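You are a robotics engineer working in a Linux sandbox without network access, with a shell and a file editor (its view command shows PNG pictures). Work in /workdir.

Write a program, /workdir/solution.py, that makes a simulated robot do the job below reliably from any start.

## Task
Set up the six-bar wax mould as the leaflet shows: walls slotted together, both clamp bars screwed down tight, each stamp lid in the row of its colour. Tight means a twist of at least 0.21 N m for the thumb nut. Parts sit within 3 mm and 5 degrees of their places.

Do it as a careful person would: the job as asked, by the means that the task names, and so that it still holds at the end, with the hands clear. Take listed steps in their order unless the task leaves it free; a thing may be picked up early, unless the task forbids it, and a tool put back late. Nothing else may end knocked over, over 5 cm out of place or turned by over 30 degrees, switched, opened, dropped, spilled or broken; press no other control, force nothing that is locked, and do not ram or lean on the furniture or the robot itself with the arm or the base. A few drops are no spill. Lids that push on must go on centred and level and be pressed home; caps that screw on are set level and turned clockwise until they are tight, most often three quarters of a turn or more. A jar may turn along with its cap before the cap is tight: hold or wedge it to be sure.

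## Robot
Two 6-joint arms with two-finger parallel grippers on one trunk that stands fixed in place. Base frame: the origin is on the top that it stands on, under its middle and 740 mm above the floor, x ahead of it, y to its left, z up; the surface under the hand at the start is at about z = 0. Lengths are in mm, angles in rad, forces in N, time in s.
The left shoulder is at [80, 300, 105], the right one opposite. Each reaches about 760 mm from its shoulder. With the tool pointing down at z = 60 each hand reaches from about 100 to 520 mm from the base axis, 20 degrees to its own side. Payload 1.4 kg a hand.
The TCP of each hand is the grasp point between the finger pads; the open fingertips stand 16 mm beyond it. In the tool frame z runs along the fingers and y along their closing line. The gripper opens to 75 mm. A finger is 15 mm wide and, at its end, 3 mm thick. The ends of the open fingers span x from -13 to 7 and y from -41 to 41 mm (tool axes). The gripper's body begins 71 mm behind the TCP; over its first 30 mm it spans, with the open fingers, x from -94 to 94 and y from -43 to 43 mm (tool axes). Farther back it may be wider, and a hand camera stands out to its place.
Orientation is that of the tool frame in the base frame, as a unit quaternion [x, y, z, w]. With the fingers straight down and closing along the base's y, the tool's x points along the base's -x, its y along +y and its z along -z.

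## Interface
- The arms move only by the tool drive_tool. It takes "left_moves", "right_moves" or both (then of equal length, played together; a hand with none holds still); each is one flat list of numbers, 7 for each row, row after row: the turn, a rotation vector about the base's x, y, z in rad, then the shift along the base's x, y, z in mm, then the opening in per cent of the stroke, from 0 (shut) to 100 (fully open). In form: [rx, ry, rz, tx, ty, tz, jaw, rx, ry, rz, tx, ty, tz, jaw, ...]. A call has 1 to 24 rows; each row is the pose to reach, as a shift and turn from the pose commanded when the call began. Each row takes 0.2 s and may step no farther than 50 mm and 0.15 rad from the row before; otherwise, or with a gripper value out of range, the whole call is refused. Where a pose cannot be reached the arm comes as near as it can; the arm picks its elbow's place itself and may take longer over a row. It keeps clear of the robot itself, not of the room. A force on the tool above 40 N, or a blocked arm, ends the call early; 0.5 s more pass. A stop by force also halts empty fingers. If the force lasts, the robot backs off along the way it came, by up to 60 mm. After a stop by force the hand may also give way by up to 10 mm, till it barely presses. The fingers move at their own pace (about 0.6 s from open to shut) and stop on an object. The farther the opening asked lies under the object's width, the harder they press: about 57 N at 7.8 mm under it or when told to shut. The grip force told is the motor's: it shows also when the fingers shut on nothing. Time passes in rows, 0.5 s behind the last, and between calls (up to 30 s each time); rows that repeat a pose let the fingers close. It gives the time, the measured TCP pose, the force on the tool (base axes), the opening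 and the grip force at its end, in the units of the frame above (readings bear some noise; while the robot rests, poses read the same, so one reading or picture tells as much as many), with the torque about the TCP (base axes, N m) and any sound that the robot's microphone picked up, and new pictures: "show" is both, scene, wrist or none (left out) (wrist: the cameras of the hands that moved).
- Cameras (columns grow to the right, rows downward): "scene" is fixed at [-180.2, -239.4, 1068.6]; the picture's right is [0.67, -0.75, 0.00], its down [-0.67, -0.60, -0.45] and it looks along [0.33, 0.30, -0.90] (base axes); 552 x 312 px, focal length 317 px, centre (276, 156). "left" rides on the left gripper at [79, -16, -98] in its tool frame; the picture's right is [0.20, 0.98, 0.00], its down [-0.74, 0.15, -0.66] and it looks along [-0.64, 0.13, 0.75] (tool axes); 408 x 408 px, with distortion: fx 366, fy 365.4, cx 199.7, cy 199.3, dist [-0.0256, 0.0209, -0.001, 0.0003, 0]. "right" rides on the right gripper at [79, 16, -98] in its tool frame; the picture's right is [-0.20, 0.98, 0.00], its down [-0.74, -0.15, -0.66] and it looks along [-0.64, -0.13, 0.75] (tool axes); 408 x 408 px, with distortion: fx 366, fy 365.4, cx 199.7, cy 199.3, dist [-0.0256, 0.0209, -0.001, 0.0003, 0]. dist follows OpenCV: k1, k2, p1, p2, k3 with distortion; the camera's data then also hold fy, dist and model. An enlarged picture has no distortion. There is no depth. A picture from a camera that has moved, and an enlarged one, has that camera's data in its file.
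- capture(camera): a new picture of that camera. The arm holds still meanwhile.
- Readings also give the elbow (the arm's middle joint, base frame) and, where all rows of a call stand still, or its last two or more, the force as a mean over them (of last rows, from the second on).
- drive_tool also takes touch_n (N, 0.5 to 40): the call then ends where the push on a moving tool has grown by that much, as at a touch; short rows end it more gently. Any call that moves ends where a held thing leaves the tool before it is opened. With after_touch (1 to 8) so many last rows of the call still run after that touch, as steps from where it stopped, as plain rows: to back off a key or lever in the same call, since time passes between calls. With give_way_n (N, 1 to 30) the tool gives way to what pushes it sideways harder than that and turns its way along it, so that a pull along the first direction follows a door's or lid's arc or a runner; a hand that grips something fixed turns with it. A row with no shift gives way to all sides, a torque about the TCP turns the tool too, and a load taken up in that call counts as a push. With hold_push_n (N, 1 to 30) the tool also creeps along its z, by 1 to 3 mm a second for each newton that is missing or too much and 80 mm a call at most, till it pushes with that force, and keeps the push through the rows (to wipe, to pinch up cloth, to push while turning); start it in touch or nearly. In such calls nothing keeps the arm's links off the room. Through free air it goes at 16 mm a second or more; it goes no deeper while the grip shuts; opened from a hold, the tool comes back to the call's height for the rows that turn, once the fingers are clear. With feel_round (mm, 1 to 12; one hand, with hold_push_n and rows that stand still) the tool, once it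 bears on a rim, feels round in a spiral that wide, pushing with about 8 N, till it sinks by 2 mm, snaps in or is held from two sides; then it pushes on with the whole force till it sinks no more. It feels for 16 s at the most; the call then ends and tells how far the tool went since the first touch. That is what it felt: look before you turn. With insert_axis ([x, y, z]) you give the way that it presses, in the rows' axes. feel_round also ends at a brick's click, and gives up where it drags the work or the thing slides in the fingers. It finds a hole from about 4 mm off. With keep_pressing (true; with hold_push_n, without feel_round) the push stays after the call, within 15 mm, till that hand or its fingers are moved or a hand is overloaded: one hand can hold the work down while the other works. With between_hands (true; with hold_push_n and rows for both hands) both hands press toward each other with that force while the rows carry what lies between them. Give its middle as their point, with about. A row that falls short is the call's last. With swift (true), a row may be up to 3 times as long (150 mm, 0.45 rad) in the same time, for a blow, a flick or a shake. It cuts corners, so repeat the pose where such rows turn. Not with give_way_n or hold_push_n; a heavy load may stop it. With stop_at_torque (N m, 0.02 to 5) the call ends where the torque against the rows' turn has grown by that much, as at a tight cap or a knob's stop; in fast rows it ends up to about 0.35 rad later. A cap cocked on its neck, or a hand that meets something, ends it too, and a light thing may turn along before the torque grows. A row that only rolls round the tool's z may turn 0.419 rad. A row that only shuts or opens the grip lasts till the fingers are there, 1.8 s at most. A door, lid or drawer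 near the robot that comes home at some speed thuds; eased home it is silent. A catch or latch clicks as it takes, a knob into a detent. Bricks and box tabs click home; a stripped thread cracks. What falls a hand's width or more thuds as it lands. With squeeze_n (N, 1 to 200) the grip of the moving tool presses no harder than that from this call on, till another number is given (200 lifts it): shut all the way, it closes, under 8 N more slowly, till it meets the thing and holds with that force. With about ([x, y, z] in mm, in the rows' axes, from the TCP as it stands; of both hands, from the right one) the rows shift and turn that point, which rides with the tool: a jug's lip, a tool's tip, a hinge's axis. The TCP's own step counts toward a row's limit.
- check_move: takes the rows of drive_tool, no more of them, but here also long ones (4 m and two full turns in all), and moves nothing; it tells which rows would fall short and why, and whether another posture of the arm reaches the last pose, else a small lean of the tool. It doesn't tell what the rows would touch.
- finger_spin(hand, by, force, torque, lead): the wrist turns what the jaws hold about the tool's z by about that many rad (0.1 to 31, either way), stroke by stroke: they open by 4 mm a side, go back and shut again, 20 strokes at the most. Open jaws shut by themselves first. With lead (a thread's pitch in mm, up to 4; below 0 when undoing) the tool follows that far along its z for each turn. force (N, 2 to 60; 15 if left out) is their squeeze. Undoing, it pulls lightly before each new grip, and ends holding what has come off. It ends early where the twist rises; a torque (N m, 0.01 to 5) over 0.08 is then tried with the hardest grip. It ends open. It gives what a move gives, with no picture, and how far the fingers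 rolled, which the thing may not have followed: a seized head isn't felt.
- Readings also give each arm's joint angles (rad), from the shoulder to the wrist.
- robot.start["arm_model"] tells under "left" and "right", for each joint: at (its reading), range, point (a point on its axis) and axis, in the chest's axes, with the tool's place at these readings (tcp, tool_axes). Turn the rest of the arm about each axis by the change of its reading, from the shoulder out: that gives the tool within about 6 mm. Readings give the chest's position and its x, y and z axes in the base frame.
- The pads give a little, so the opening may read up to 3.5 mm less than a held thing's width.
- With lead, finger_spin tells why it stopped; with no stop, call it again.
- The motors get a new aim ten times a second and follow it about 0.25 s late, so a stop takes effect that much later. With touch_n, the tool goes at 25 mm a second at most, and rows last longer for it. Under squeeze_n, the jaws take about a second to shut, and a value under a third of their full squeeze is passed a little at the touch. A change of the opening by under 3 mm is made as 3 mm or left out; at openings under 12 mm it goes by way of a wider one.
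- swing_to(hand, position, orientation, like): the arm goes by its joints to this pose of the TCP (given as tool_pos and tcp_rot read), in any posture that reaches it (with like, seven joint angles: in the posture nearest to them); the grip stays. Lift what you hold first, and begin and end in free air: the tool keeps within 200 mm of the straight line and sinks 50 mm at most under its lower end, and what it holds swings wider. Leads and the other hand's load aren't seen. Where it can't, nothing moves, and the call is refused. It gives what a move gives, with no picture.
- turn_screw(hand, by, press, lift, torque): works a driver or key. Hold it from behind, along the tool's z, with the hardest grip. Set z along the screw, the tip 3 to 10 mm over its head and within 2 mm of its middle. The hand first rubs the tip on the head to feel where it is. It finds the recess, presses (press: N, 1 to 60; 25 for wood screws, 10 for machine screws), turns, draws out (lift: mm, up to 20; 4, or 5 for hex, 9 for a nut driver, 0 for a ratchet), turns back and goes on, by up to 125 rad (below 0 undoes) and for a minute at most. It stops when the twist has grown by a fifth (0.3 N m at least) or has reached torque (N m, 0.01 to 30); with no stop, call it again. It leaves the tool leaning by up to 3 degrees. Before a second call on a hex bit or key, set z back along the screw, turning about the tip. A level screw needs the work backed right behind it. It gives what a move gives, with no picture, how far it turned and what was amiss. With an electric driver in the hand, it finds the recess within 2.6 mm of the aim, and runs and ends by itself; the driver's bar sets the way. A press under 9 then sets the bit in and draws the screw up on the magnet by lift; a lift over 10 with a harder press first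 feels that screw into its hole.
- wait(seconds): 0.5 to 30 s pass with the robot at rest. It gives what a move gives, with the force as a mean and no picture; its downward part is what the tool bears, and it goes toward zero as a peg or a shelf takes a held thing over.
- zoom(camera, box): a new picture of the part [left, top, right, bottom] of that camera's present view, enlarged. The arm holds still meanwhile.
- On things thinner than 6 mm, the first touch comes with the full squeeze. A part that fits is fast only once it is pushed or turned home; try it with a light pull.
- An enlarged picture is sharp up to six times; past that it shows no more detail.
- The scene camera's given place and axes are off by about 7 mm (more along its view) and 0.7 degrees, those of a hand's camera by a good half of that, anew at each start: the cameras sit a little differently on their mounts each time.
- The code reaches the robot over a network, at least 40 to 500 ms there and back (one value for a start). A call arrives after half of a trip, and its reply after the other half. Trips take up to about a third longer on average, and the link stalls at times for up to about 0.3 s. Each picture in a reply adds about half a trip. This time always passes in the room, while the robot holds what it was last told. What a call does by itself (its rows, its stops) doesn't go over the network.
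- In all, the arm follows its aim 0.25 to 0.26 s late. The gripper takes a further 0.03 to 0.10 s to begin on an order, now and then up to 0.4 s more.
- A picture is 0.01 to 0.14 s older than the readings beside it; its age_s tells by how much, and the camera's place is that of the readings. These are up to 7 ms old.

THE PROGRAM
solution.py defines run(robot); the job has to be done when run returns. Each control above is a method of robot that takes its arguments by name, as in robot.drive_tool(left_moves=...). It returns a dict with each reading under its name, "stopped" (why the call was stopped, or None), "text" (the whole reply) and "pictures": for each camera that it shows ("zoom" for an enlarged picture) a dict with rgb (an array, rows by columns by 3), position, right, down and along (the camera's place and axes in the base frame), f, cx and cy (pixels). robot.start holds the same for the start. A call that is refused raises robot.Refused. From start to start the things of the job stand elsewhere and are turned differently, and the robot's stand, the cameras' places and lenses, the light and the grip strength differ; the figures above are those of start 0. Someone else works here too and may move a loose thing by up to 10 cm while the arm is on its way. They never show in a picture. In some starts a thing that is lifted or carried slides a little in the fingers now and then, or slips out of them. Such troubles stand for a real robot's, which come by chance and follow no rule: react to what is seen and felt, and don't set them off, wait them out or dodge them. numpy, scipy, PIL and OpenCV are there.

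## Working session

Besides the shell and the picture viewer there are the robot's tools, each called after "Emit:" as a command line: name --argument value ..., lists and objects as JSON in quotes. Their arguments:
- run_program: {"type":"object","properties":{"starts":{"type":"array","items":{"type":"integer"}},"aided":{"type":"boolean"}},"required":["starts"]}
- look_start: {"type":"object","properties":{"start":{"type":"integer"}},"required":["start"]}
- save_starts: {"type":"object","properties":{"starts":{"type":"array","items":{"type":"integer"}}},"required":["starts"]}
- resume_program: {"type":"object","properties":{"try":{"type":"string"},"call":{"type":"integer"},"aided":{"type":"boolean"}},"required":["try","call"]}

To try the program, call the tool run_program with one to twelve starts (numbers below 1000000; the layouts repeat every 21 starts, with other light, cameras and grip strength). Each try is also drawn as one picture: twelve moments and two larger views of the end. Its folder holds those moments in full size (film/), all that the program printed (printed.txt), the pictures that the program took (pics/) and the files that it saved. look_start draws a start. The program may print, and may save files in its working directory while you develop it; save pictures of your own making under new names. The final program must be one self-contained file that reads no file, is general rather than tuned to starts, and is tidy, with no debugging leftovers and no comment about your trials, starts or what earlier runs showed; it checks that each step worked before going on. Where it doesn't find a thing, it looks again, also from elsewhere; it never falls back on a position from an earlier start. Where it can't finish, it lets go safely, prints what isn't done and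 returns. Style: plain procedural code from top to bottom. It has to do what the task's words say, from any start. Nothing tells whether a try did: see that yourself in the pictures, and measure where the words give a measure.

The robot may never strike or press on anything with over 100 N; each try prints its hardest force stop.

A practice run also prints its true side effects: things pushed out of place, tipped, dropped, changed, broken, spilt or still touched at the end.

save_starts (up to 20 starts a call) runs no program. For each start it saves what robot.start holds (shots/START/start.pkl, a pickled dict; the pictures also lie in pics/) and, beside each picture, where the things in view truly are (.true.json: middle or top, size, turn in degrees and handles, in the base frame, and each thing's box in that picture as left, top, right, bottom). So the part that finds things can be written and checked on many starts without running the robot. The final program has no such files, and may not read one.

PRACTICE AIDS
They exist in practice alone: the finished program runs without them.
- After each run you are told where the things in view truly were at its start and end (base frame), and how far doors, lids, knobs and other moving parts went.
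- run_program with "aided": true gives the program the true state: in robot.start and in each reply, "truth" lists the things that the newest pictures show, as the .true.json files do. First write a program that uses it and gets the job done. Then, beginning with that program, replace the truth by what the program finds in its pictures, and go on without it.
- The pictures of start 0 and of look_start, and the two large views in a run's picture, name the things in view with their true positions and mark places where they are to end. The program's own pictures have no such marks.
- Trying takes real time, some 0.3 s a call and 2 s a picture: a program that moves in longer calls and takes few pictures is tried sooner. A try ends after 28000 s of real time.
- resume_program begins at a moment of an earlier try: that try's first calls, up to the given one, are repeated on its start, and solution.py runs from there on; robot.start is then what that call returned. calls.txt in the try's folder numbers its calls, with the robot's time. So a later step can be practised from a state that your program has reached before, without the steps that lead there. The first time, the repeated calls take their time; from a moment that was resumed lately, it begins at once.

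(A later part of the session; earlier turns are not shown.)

```bash
cd /workdir && cat src/i_survey.py src/j_plan.py
```

```text
# ---------------------------------------------------------------- taking stock of the bench

# How well the edges, the colours and the two together must agree for a sighting to count.
SURE = {"long wall": (0.62, 0.3, 1.1), "short wall": (0.62, 0.45, 1.25), "bar": (0.67, 0.5, 1.35),
        "nut": (0.6, 0.55, 1.44), "lid": (0.62, 0.5, 1.3),
        "flat long wall": (0.62, 0.5, 1.3), "flat short wall": (0.62, 0.5, 1.3),
        "upturned nut": (0.6, 0.55, 1.44), "rolled nut": (0.52, 0.6, 1.3), "leaning nut": (0.52, 0.55, 1.3)}
RACK_FLOOR, RACK_TOP = 4.0, 11.0

# The turns in degrees from which a part that lies on others is fitted.
SLOPES = dict.fromkeys((*WALLS, "bar"), [(x, y, 0) for x in (0, -25, 25) for y in (0, -8, 8)])
SLOPES |= {"nut": [(0, 0, 0)], "lid": [(x, y, 0) for x in (0, -25, 25, -55, 55) for y in (0, -25, 25)]}


def furnish(job, leaflets):
    poses = [(kind, job["plate"]) for kind in ("plate", "rack", "room")] + [("leaflet", T @ LEANING) for T in leaflets]
    job["fixtures"] = [{"kind": kind, "T": T} for kind, T in poses]


def fixtures(job, *kinds):
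    return [fixture for fixture in job["fixtures"] if fixture["kind"] in kinds]


def fence(job):
    """Stands in for the leaflet till that is found."""
    return [flat(job["plate"][0, 3] + 130, y) for y in (-400, 0, 400)]


def suppose(job, plate):
    """Starts afresh from this place of the plate."""
    believe(job, np.pad([*plate[:2, 3], yaw_of(plate)], (0, len(ERROR_SCATTER) - 3)), ERROR_SCATTER)
    furnish(job, fence(job))


def learn_arm(job, arm):
    """Looks at the plate from three sides. Returns the views that showed it."""
    views = (view_of(job, arm, carry(job["plate"], (x, y, 0))) for x, y in ((0, 0), (-30, 50), (20, -80)))
    return [view for view in views if view is not None and sight_mould(job, view) is not None]


def find_plate(job):
    """Looks over the bench till a view shows the plate. Returns close views of it."""
    for x, y in ((350, 130), (350, -100), (350, 330), (250, 0), (450, 100), (350, -330)):
        arm = job["arms"][0 if y >= 0 else 1]
        suppose(job, flat(300, 0))
        view = view_of(job, arm, (x, y, 0), (520, 450, 380))
        for guess, _ in [] if view is None else list(candidates(view, "plate", LOOKS["plate"][0], []))[:2]:
            suppose(job, guess)
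            views = [] if sight_mould(job, hang(view)) is None else learn_arm(job, arm)
            if len(views) >= 2:
                return views + learn_arm(job, other_arm(job, arm))
    return []


def shown(view, cells, margin):
    """Which cells of the bench the view shows well, with this much around them."""
    screens = [(block(*np.outer(half, (-1, 1))), T) for T, half in TRUNK]
    ray = view["T"][:3, 3] - cells
    seen = (np.linalg.norm(ray, axis=1) < 620) & (ray[:, 2] > 0.6 * np.linalg.norm(ray, axis=1))
    for step in oblong(margin, margin):
        seen &= in_sight(view, cells + [*step, 0], screens)
    return seen


def tour(job, views=(), near=None, margin=25, distance=380):
    """Yields new views till these and `views` have shown all of the bench within reach; `near` comes first."""
    cells = carry(job["plate"], corners_of(np.arange(-470, 340, 40), np.arange(-680, 681, 40), (10,)))
    free = distances(cells, TRUNK + boxes_of(fixtures(job, "plate"))) > margin
    cells = cells[free & (np.min([np.linalg.norm(cells - foot(hand), axis=1) for hand in HANDS], axis=0) < 740)]
    for view in views:
        cells = cells[~shown(view, cells, margin)]
    target = np.array([300.0, -1.0, 0.0]) if near is None else near
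    while len(cells):
        apart = np.linalg.norm(cells[:, None] - cells, axis=2)
        worth = (apart < 130).sum(1) - np.linalg.norm(cells - (target if near is None else near), axis=1) / 12
        worth += 100 * ((cells[:, 1] >= 0) == (target[1] >= 0)) * (near is None)
        index = np.argmax(worth)
        target = cells[index]
        view = view_of(job, job["arms"][0 if target[1] >= 0 else 1], target, (distance, *VIEW_DISTANCES))
        done = apart[index] < 60
        if view is not None:
            sight_mould(job, view)
            done |= shown(view, cells, margin)
            yield view
        cells = cells[~done]


def lacking(job):
    """The kinds and colours of which not all parts have a known place."""
    have = [(part_of(thing["kind"]), thing["colours"]) for thing in job["things"]]
    return [(kind, colours) for kind, count in STOCK.items() for colours in LOOKS[kind]
            if have.count((kind, colours)) < count // len(LOOKS[kind])]


def forget(job, things):
    job["things"] = [thing for thing in job["things"] if not any(thing is other for other in things)]


def suits(view, thing, T, known=()):
    """How well the view's colours suit the thing at T."""
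    field = field_of(view, thing["colours"], known)
    return match(view, field, PATTERNS[thing["kind"]], np.array([[*T[:3, 3], yaw_of(T)]]))[0]


def level_of(job, kind, T):
    """The height of what a part at T stands on: the bench, the rack or the floor of a slot in it."""
    if distances(T[None, :3, 3] * [1, 1, 0], boxes_of(fixtures(job, "rack")))[0] > 0.5:
        return 0.0
    return RACK_FLOOR if kind in WALLS else RACK_TOP


def turnings(kind, T):
    """Poses to start fits from, where the colours don't tell which way round a part lies."""
    return [T @ flat(0, 0, 0, yaw * DEG) for yaw in range(0, SYMMETRY[kind], 30 if part_of(kind) == "nut" else 180)]


def sightings(job, view, kind, colours):
    """The parts of this kind that the view shows for sure, each with a measure of how well."""
    known, (least_met, least_suit, least_sum) = job["things"] + fixtures(job, "plate", "leaflet"), SURE[kind]
    height = RACK_FLOOR / 2 if kind in WALLS else RACK_TOP / 2 if part_of(kind) in WALLS else 0.0
    for guess, _ in candidates(view, kind, colours, known, height, 0.85 * least_suit):
        for start in turnings(kind, guess):
            found = fit_part([view], kind, start)
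            level = level_of(job, kind, found["T"])
            thing = {"kind": kind, "colours": colours, "T": levelled(found["T"], level), "level": level, "set": False}
            suit = suits(view, thing, found["T"], known)
            note_sighting(kind, found, suit)
            on_bench = abs((inverse(job["plate"]) @ found["T"])[1, 3]) < 620
            sure = found["met"] > least_met and suit > least_suit and found["met"] + suit > least_sum
            if on_bench and sure and found["loose"] < 1.7:
                yield found["met"] + suit - found["loose"] / 4, thing


def ends_agree(job, views, thing):
    """By how much all views suit a long wall better where it was seen than one notch farther along."""
    places = np.array([[*carry(thing["T"], (x, 0, 0)), yaw_of(thing["T"])] for x in (0, -90, 90)])
    fields = (field_of(view, thing["colours"], fixtures(job, "plate", "leaflet")) for view in views)
    suit = sum(np.maximum(match(view, field, PATTERNS[thing["kind"]], places), 0) for view, field in zip(views, fields))
    return suit[0] - suit[1:].max()


def enlist(job, seen, room):
    """Adds the best sightings of lacking parts that lie this far clear of all else to the known parts. Returns them."""
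    count = len(job["things"])
    for _, thing in sorted(seen, key=lambda sighting: -sighting[0]):
        core = carry(thing["T"], part_points(thing["kind"]) * [0.8, 0.2, 0.5])
        if (part_of(thing["kind"]), thing["colours"]) in lacking(job):
            if distances(core, TRUNK + boxes_of(job["things"] + fixtures(job, "plate", "leaflet"))).min() > room:
                job["things"].append(thing)
    return job["things"][count:]


def take_stock(job, views, fallen=False):
    """Adds the lacking parts that the views show to the known ones. Returns these."""
    wanted = [(kind, colours) for part, colours in lacking(job) for kind in SURE
              if kind == part or (fallen and part_of(kind) == part)]
    seen = [sighting for view in views for sought in wanted for sighting in sightings(job, hang(view), *sought)]
    ends = [ends_agree(job, views, thing) if part_of(thing["kind"]) == "long wall" else 0.5 for _, thing in seen]
    return enlist(job, [(merit + min(end, 0.5), thing) for (merit, thing), end in zip(seen, ends) if end > 0.03], 6)


def plain_top(view, T):
    """Whether the top of a nut at T is even in tone from the hole to the rim, as it is on the side without a collar."""
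    pixels = project(view, carry(T, rings(*((radius, 17) for radius in np.arange(6.5, 11.1, 0.5)))))
    tones = cv2.remap(cv2.GaussianBlur(view["rgb"], (0, 0), 0.7), pixels.astype(np.float32), None, cv2.INTER_LINEAR)
    return np.median(np.ptp(np.log(tones.sum(2) + 30.0), axis=0)) < 0.12


def check_nut(job, arm, nut):
    """Looks closely from the side how a nut lies, and forgets it if it isn't there."""
    way = nut["T"][:3, 3] - foot(arm["hand"])
    view = view_of(job, arm, nut["T"][:3, 3], (170, 210, 260), np.arctan2(way[1], way[0]))
    if view is not None:
        starts = [(kind, T) for kind in SURE if part_of(kind) == "nut" for T in turnings(kind, nut["T"])]
        fits = [dict(fit_part([view], kind, T, 5), kind=kind) for kind, T in starts]
        note_("way up", {f["kind"]: round(f["met"], 2) for f in sorted(fits, key=lambda f: f["met"])})
        fits = [found for found in fits if found["kind"] != "nut" or plain_top(view, found["T"])]
        best = max(fits, key=lambda found: found["met"] + 0.05 * (found["kind"] == "nut"))
        nut["kind"], nut["T"] = best["kind"], levelled(best["T"], nut["level"])
        if best["met"] < 0.65 or suits(view, nut, best["T"]) < 0.3:
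            forget(job, [nut])


def askew_sightings(job, views, kind, colours):
    """Like sightings, for a part that may lie on others, at any height and slope. Both views must agree."""
    alike, mould = [thing for thing in job["things"] if thing["colours"] == colours], [(job["mould"], job["plate"])]
    fields = [(view, field_of(hang(view), colours, alike)) for view in views]

    def suit_of(T, places):
        points = [carry(T, side) for side in PATTERNS[kind]]
        return np.mean([match(view, field, points, places) for view, field in fields], axis=0)

    guesses = [guess for guess, _ in islice(candidates(views[0], kind, colours, alike, 20, 0.25), 3)]
    slopes = [pose(turn=np.multiply(slope, DEG)) for slope in SLOPES[part_of(kind)]]
    for start, slope in product([start for guess in guesses for start in turnings(kind, guess)], slopes):
        places = np.tile([*start[:3, 3], yaw_of(start)], (40, 1))
        place, suit = climb(partial(suit_of, slope), places, [20, 20, 20, 0.15])
        if suit > 0.35:
            T, mets = flat(*place) @ slope, []
            for view, spread in zip(views * 2, (4, 2, 1, 0.5)):
                found = fit([view], MODELS[kind], T, spread * doubt(T, T, (1, 1, 1), (3, 1.5, 1)), mould)
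                T, mets = found["T"], mets[-1:] + [found["met"] * (found["count"] >= 14)]
            merit = np.mean(mets) + suit_of(T, np.zeros((1, 4)))[0]
            note_askew(kind, slope, place, merit, T, mets)
            if min(mets) > 0.65 and merit > 1.22 and T[2, 2] > 0.3:
                yield merit + T[2, 2] / 2, {"kind": kind, "colours": colours, "T": T, "level": None, "set": False}


def search_askew(job, spot):
    """Looks twice at the spot for a lacking part that has fallen onto others."""
    arm = job["arms"][0 if spot[1] >= 0 else 1]
    way = spot - foot(arm["hand"])
    views = [view_of(job, arm, spot, (300, 250, 360), across) for across in (None, np.arctan2(way[1], way[0]))]
    if all(views):
        for view in views:
            sight_mould(job, view)
        wanted = [(kind, colours) for part, colours in lacking(job) for kind in SURE if part_of(kind) == part]
        enlist(job, [sighting for sought in wanted for sighting in askew_sightings(job, views, *sought)], -2.5)
        note_("found askew", [(t["kind"], t["T"][:3, 3].round(), t["T"][2, 2].round(2)) for t in job["things"] if t["level"] is None and not t["set"]])


def search(job, near=None, distance=380, fallen=True):
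    """Looks over the bench, or only round the spot `near`, till no part is lacking."""
    views = tour(job, near=near, margin=40, distance=distance)
    if near is not None:
        arms = sorted(job["arms"], key=lambda arm: np.linalg.norm(tool_of(arm)[:3, 3] - near))
        views = islice(chain(filter(None, (view_of(job, arm, near, (330, 380, 280, 450)) for arm in arms)), views), 6)
    for view in views if lacking(job) else ():
        for thing in take_stock(job, [view], fallen):
            if part_of(thing["kind"]) == "nut":
                check_nut(job, view["arm"], thing)
            note_("found", thing["kind"], thing["T"][:3, 3], yaw_of(thing["T"]) / DEG)
        if not lacking(job):
            break
    if fallen and lacking(job):
        search_askew(job, job["plate"][:3, 3] if near is None else near)


def find_leaflet(job, views):
    """Finds the card that leans behind the plate, so that the arms keep clear of it."""
    fields = [(view, field_of(hang(view), LOOKS["leaflet"][0], fixtures(job, "plate"))) for view in views]
    places = np.random.default_rng(0).uniform([110, -300, 0, -0.2], [300, 300, 0, 0.2], (1500, 4))
    place, score = climb(lambda tried: sum(match(view, field, PATTERNS["leaflet"], tried) for view, field in fields),
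                         places + [*job["plate"][:3, 3], 0], [15, 40, 0, 0.05])
    if score > 0.4:
        furnish(job, [flat(*place)])


def read_labels(job, views):
    """The colours of the lids that the labels ask for, row by row."""
    votes = np.zeros((len(ROWS), len(LOOKS["lid"])))
    for view, (row, y), (column, colours) in product(views, enumerate(ROWS), enumerate(LOOKS["lid"])):
        points = carry(job["plate"], frame_points(5, 30, PLATE_TOP) + [LABEL_X, y, 0])
        pixels = np.rint(project(view, points[in_sight(view, points, [])])).astype(int)
        votes[row, column] += np.isin(NAMES[colours_of(view)[pixels[:, 1], pixels[:, 0]]], colours).sum()
    return [LOOKS["lid"][column] for column in linear_sum_assignment(-votes)[1]]


def survey(job):
    """Finds the plate, the leaflet and the parts. False without the plate."""
    for arm in job["arms"]:
        if not find_mount(job, arm):
            park(job, arm)
            find_mount(job, arm)
    views = find_plate(job)
    if not views:
        return False
    views += list(tour(job, views))
    furnish(job, fence(job))
    find_leaflet(job, views)
    take_stock(job, views)
    job["rows"] = read_labels(job, views)
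    note_views(job, views)
    search(job, fallen=False)
    return True


# ---------------------------------------------------------------- choosing how to move a part

TIP_HEIGHTS = {"long wall": 12.0, "short wall": 12.0, "bar": 4.5, "nut": 5.5, "lid": 13.5,
               "flat long wall": 2.0, "flat short wall": 2.0, "upturned nut": 2.0, "rolled nut": 5.0,
               "leaning nut": 5.0}
GRIP_SPOTS = {"long wall": (0, 12, 25, 65, 80, 100), "short wall": (0, 22, 31.5, 40, 76), "bar": (0, 7, 14, 45, 80),
              "flat long wall": (20, 70, 90), "flat short wall": (16, 31.5, 47), "rolled nut": (0,),
              "leaning nut": (0,)}
PAD = np.array([-1.5, 0.0, 9.0])
BANKS = {"long wall": (15, 25, 33, 40, 46), "short wall": (15, 25, 33, 40, 46), "nut": (5, 10)}
ROLLS = {"upturned nut": (-80, 80), "rolled nut": (-80,), "leaning nut": (-47,)}
GAPE, RELAY_COST = 12.0, 4.0


@cache
def grasps(kind):
    """Poses of the tool in the part's frame, each with a cost for leaning and for lying off the middle."""
    spots = sorted({sign * spot for spot in GRIP_SPOTS.get(kind, (0,)) for sign in (1, -1)})
    options = []
    headings = range(0, SYMMETRY[kind], 15 if kind == "lid" else 180)
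    for spot, heading, tilt in product(spots, headings, range(-40, 46, 5)):
        tool = attitude(heading * DEG, tilt * DEG) @ pose(-PAD)
        lowest = carry(tool, finger_points(0, FINGER_Z) * [1, 0, 1])[:, 2].min()
        options.append((pose((spot, 0, TIP_HEIGHTS[kind] - lowest)) @ tool, (tilt / 25) ** 2 + (spot / 50) ** 2))
    return options


def opening_for(kind, bank=0.0):
    return WIDTHS[kind] + GAPE + 15 * abs(np.sin(bank))


def tipped(kind, T, bank):
    """Where a part that stands at T gets to when pads that lean across it by `bank` close on it."""
    height = 3 + (opening_for(kind, bank) / 2 + 3) * abs(np.sin(bank))
    return T @ pose((0, 0, height), (bank, 0, 0)) @ pose((0, 0, -TIP_HEIGHTS[kind]))


def crowding(arm, q, robot, opening):
    """By how much the arm is nearer to the robot itself than is surely allowed."""
    return max(((40, 15, 15) - gaps_at(arm, q, robot, opening)).max(), 0)


def effort(arm, tool, around, opening, least, bold=False):
    """A cost for working with the tool at this pose; infinite where it can't be done.

    `around` holds the boxes of the things and those of the robot; a bold pose is left for the robot to judge.
    """
    q, spare = solve(arm, tool)
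    spare = min(spare - least, solve(arm, raised(tool, 32))[1]) if spare > least else 0
    room = gaps_at(arm, q, around[0], opening)[:2].min() if spare > 0 else 0
    if room < 1.5:
        return np.inf
    crowded = crowding(arm, q, around[1], opening)
    if crowded > 13 and (gaps_at(arm, q, around[1], opening) < ((1.5, -25, -25) if bold else 1.5)).any():
        return np.inf
    failures = sum(np.linalg.norm(gap(tool, other) * [1, 1, 1, 80, 80, 80]) < 22 for other in arm["failed"])
    return 20 / (spare + 10) + 6 / (min(room, 6) + 1) - 6 / 7 + crowded / 8 + 5 * failures


def efforts(job, thing, poses, opening, least, wanted=True, bold=False):
    """The effort for each arm, each grasp and each of the thing's poses."""
    options = grasps(thing["kind"])
    table = np.full((len(HANDS), len(options), len(poses)), np.inf)
    for arm, rows, asked in zip(job["arms"], table, np.broadcast_to(wanted, table.shape[:2])):
        around = clutter(job, arm, thing), robot_boxes(job, arm)
        for index in np.flatnonzero(asked):
            rows[index] = [effort(arm, T @ options[index][0], around, opening, least, bold) for T in poses]
    return {"poses": poses, "table": table, "least": table.min(2)}


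def squeeze(job, arm, tool):
    """A cost for a pose that the robot only just allows so near to itself; infinite if it doesn't."""
    inward = min(((place - tool[:3, 3]) * [1, 1, 0] for place in (foot(arm["hand"]), 0 * UP)), key=np.linalg.norm)
    inward /= np.linalg.norm(inward)
    cost = np.inf
    for margin, price in ((0, 6), (3, 3), (6, 0)):
        if "no clear posture" in verdict(job, arm, pose(margin * inward - UP) @ tool):
            break
        cost = price
    return cost


def strike_refused(job, kind, takes, worst):
    """Asks the robot about the grasps that crowd it, best first, till it has allowed a few; strikes out the others."""
    for arm, table in zip(job["arms"], takes["table"]):
        costs, allowed, robot = table + [[cost] for _, cost in grasps(kind)], 0, robot_boxes(job, arm)
        for index, twin in np.argwhere(np.isfinite(costs))[np.argsort(costs[np.isfinite(costs)])]:
            tool = takes["poses"][twin] @ grasps(kind)[index][0]
            crowded = crowding(arm, solve(arm, tool)[0], robot, opening_for(kind)) > 0
            hopeful = allowed < 16 and costs[index, twin] < worst
            extra = np.inf if crowded else 0
            if crowded and hopeful:
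                park(job, other_arm(job, arm))
                set_jaw(job, arm, opening_for(kind))
                extra = squeeze(job, arm, tool)
            table[index, twin] += extra
            allowed += 1 / (1 + extra)
    takes["least"] = takes["table"].min(2)


def taking(job, thing, worst):
    """The efforts of taking the thing; where that is hard, the hand may lean across a nut or a wall on the bench."""
    kind = thing["kind"]
    poses = twins(kind, thing["T"])
    if kind in WALLS and any(other["kind"] in FALLEN for other in job["things"]):
        poses += [raised(T, 6) for T in poses]
    elif thing["level"] is None:
        poses += [raised(T, 1.5 if kind in FALLEN else 3.5) for T in poses]
    takes = efforts(job, thing, poses, opening_for(kind) - 2, 3, bold=True)
    strike_refused(job, kind, takes, worst)
    for bank in np.array(BANKS.get(kind, ())) * DEG:
        hard = takes["least"].min() > 1.3 + bank / (15 * DEG) or np.isfinite(takes["table"]).sum() < 6
        if thing["level"] == 0 and hard:
            leans = [tipped(kind, T, side * bank) for T in poses for side in (1, -1)]
            leaning = efforts(job, thing, leans, opening_for(kind, bank) - 2, 3, bold=True)
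            leaning["table"] += bank / (15 * DEG) + RELAY_COST * (kind == "nut")
            strike_refused(job, kind, leaning, worst)
            takes = {"poses": takes["poses"] + leans, "table": np.dstack([takes["table"], leaning["table"]]),
                     "least": np.minimum(takes["least"], leaning["least"])}
    return takes


def putting(job, thing, goal):
    """The efforts of putting the thing into the mould; a nut needs room to be turned clockwise."""
    kind = thing["kind"]
    poses = twins(kind, job["plate"] @ goal)
    opening = WIDTHS[kind] + (10 if kind == "nut" else 4)
    puts = efforts(job, thing, [raised(T, 5 * (kind == "bar")) for T in poses], opening, 12)
    if kind == "nut":
        runs = np.cumprod([np.isfinite(np.roll(puts["table"], step, axis=2)) for step in range(1, 9)], axis=0).sum(0)
        puts["table"] += np.where(runs >= 3, 12 / np.maximum(runs, 1) - 1.5, np.inf)
    return dict(puts, poses=poses, least=puts["table"].min(2))


def righting(job, thing):
    """The efforts of setting a fallen nut down upright, or nearer to it; a flat wall is handed over instead."""
    kind = thing["kind"]
    if part_of(kind) in WALLS:
        table = np.zeros((len(HANDS), len(grasps(kind)), 1))
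        return {"poses": [thing["T"]], "table": table, "least": table[..., 0]}
    rolls = [pose(turn=(0, angle * DEG, 0)) for angle in ROLLS[kind]]
    rolls = [raised(roll, -carry(roll, part_points(kind))[:, 2].min()) for roll in rolls]
    spots = [spot for hand in HANDS for spot in islice(free_spots(job, dict(thing, kind="nut"), [hand]), 2)]
    poses = [T @ roll for spot in spots for T in twins("nut", spot)[::2] for roll in rolls]
    steep = [abs(grasp[2, 0]) > 0.5 for grasp, _ in grasps(kind)]
    return efforts(job, thing, poses, opening_for(kind) - 2, 8, steep)


def best_move(job, thing, takes, puts):
    """The cheapest way to take the thing and put it down with one grasp."""
    totals = takes["least"] + puts["least"] + [cost for _, cost in grasps(thing["kind"])]
    hand, index = np.unravel_index(np.argmin(totals), totals.shape)
    start, end = (side["poses"][np.argmin(side["table"][hand, index])] for side in (takes, puts))
    twin = min(twins(thing["kind"], thing["T"]), key=lambda T: np.linalg.norm(gap(T, start)[3:]))
    return {"cost": totals.min(), "thing": thing, "arm": job["arms"][hand], "start": twin, "end": end, "relay": False,
            "grasp": inverse(twin) @ start @ grasps(thing["kind"])[index][0]}


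def free_spots(job, thing, hands):
    """Poses on the bench with room round the thing, the handiest for these hands first."""
    kind = thing["kind"]
    others = [other for other in job["things"] + job["fixtures"] if other is not thing]
    boxes, points = TRUNK + boxes_of(others), part_points(kind) * [1, 1, 0]
    corner = np.maximum(job["plate"][:2, 3] - (350, 560), (20, -np.inf))
    cells = corners_of(np.arange(0, 500, 20), np.arange(-600, 601, 20), (0,))
    strain = sum((np.linalg.norm(cells - foot(hand) * [1, 1, 0], axis=1) - 310) ** 2 for hand in hands)
    found = []
    for cell, yaw in product(cells[np.argsort(strain)], range(0, SYMMETRY[kind], 30)):
        T = flat(*cell, yaw * DEG)
        fresh = all(np.linalg.norm(gap(T, other) * [1, 1, 1, 200, 200, 200]) > 50 for other in found)
        if fresh and (carry(T, points)[:, :2] > corner).all() and distances(carry(T, points), boxes).min() > 22:
            found.append(T)
            yield T


def relays(job, thing, takes, puts):
    """Moves to free spots from which the thing is then put in, each with the cost of both moves."""
    options = []
    hands = [HANDS[np.argmin(side["least"].min(1))] for side in (takes, puts)]
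    for spot in islice(free_spots(job, thing, hands), 14):
        wanted = np.isfinite(takes["least"]) | np.isfinite(puts["least"])
        there = efforts(job, thing, twins(thing["kind"], spot), opening_for(thing["kind"]) - 2, 8, wanted)
        first, second = best_move(job, thing, takes, there), best_move(job, thing, there, puts)
        options.append(dict(first, cost=first["cost"] + second["cost"] + RELAY_COST, relay=True))
    return options


def next_move(job, things, goal):
    """The best move that brings one of these things into its place, or nearer to it. None if there is none."""
    puts = righting(job, things[0]) if things[0]["kind"] in FALLEN else putting(job, things[0], goal)
    takes, moves = [], []
    for thing in sorted(things, key=lambda thing: -distances(thing["T"][None, :3, 3], TRUNK)[0]):
        takes.append(taking(job, thing, min([move["cost"] for move in moves], default=np.inf)))
        moves.append(best_move(job, thing, takes[-1], puts))
    easiest = np.argmin([take["least"].min() for take in takes])
    if min(move["cost"] for move in moves) > takes[easiest]["least"].min() + RELAY_COST + 1.5:
        moves += relays(job, moves[easiest]["thing"], takes[easiest], puts)
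    best = min(moves, key=lambda move: move["cost"])
    return best if np.isfinite(best["cost"]) else None
```

View /workdir/tmp/a.png

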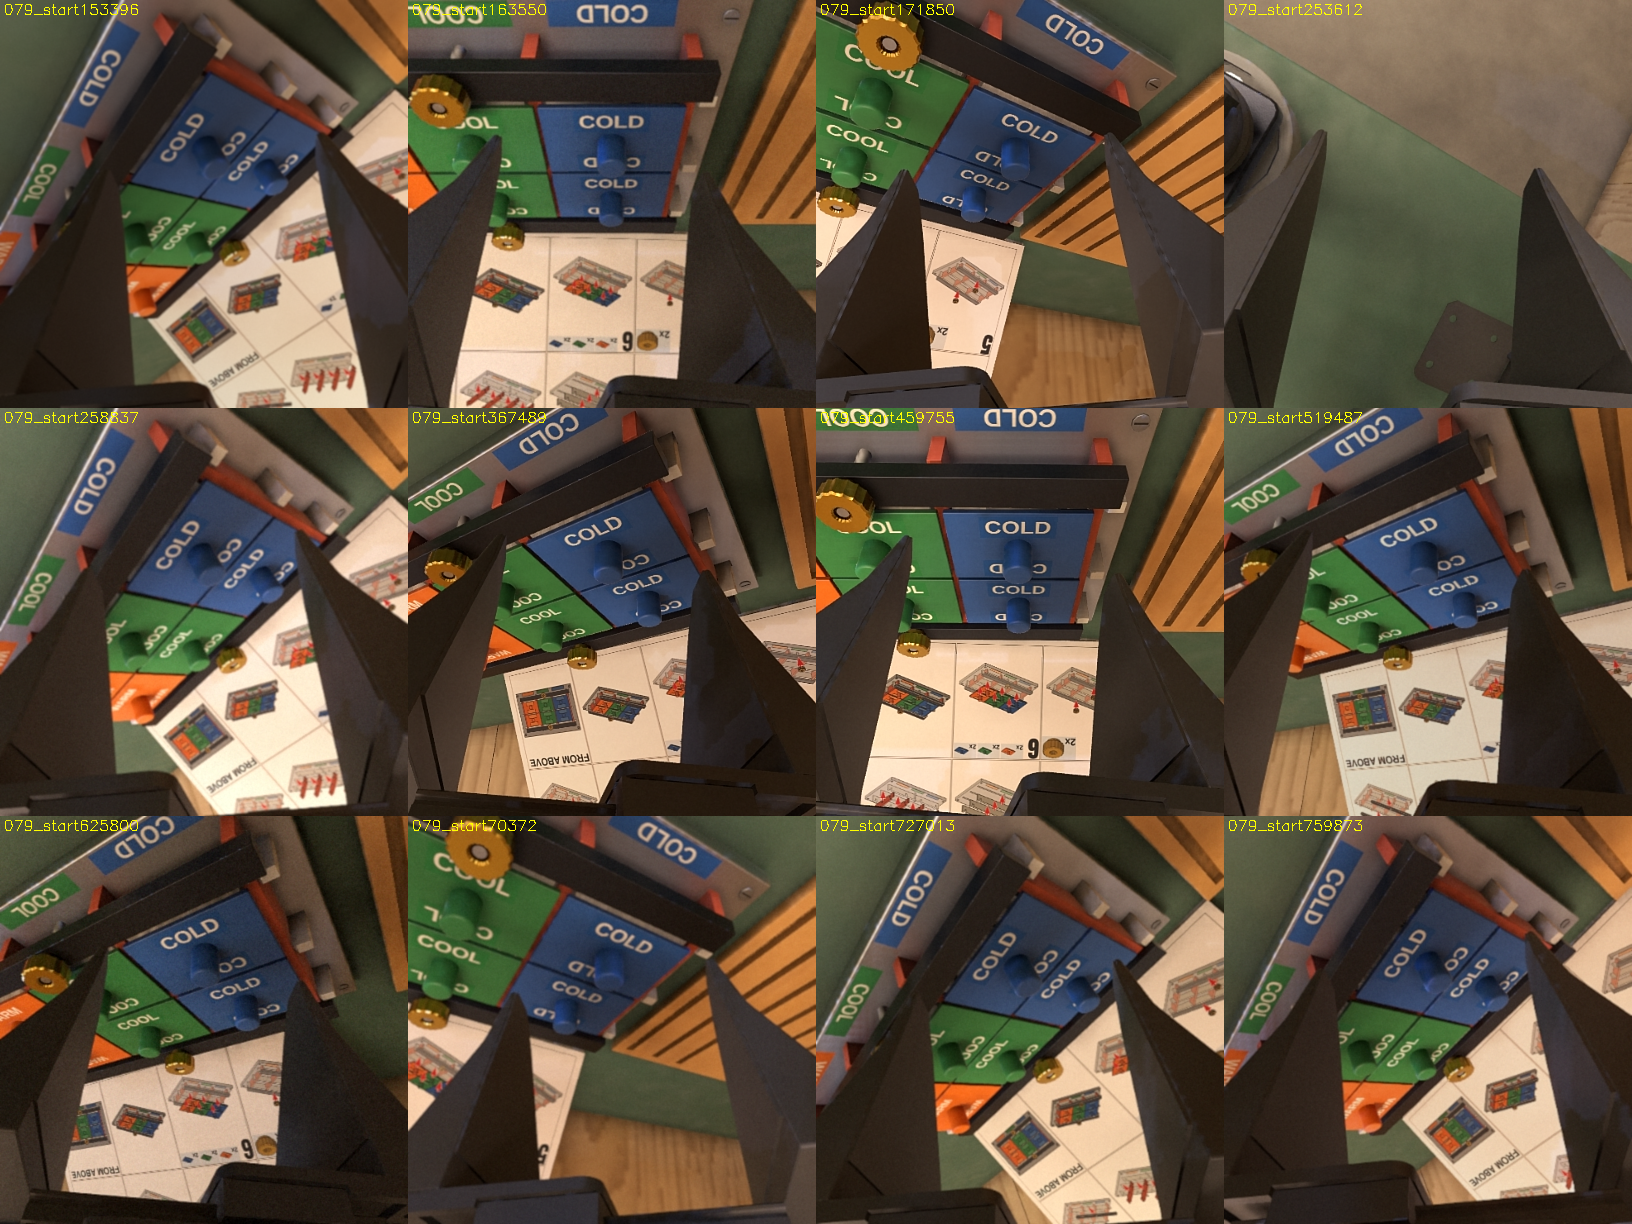

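```bash
cd /workdir && cp solution.py tmp/final_082.py && rm -rf src_082 && cp -r src src_082 && python3 -c "
import random
random.seed(82)
s=random.sample(range(1000,1000000),60); print(s); print([x%21 for x in s])"
```

```text
[152750, 807769, 514694, 530635, 307318, 865619, 852430, 189323, 829550, 176094, 714078, 274301, 165193, 801120, 958480, 35992, 455539, 495468, 612063, 881256, 105307, 208391, 323095, 588608, 883667, 142621, 131312, 506157, 90468, 659375, 342461, 849785, 367332, 810521, 516079, 92375, 509208, 191448, 879118, 2812, 254838, 375557, 740338, 319104, 29221, 565933, 387890, 588454, 836043, 751209, 855681, 463621, 437272, 403931, 304719, 678783, 413119, 951667, 695140, 266347]
[17, 4, 5, 7, 4, 20, 19, 8, 8, 9, 15, 20, 7, 12, 19, 19, 7, 15, 18, 12, 13, 8, 10, 20, 8, 10, 20, 15, 0, 17, 14, 20, 0, 5, 4, 17, 0, 12, 16, 19, 3, 14, 4, 9, 10, 4, 20, 13, 12, 18, 15, 4, 10, 17, 9, 0, 7, 10, 19, 4]
```

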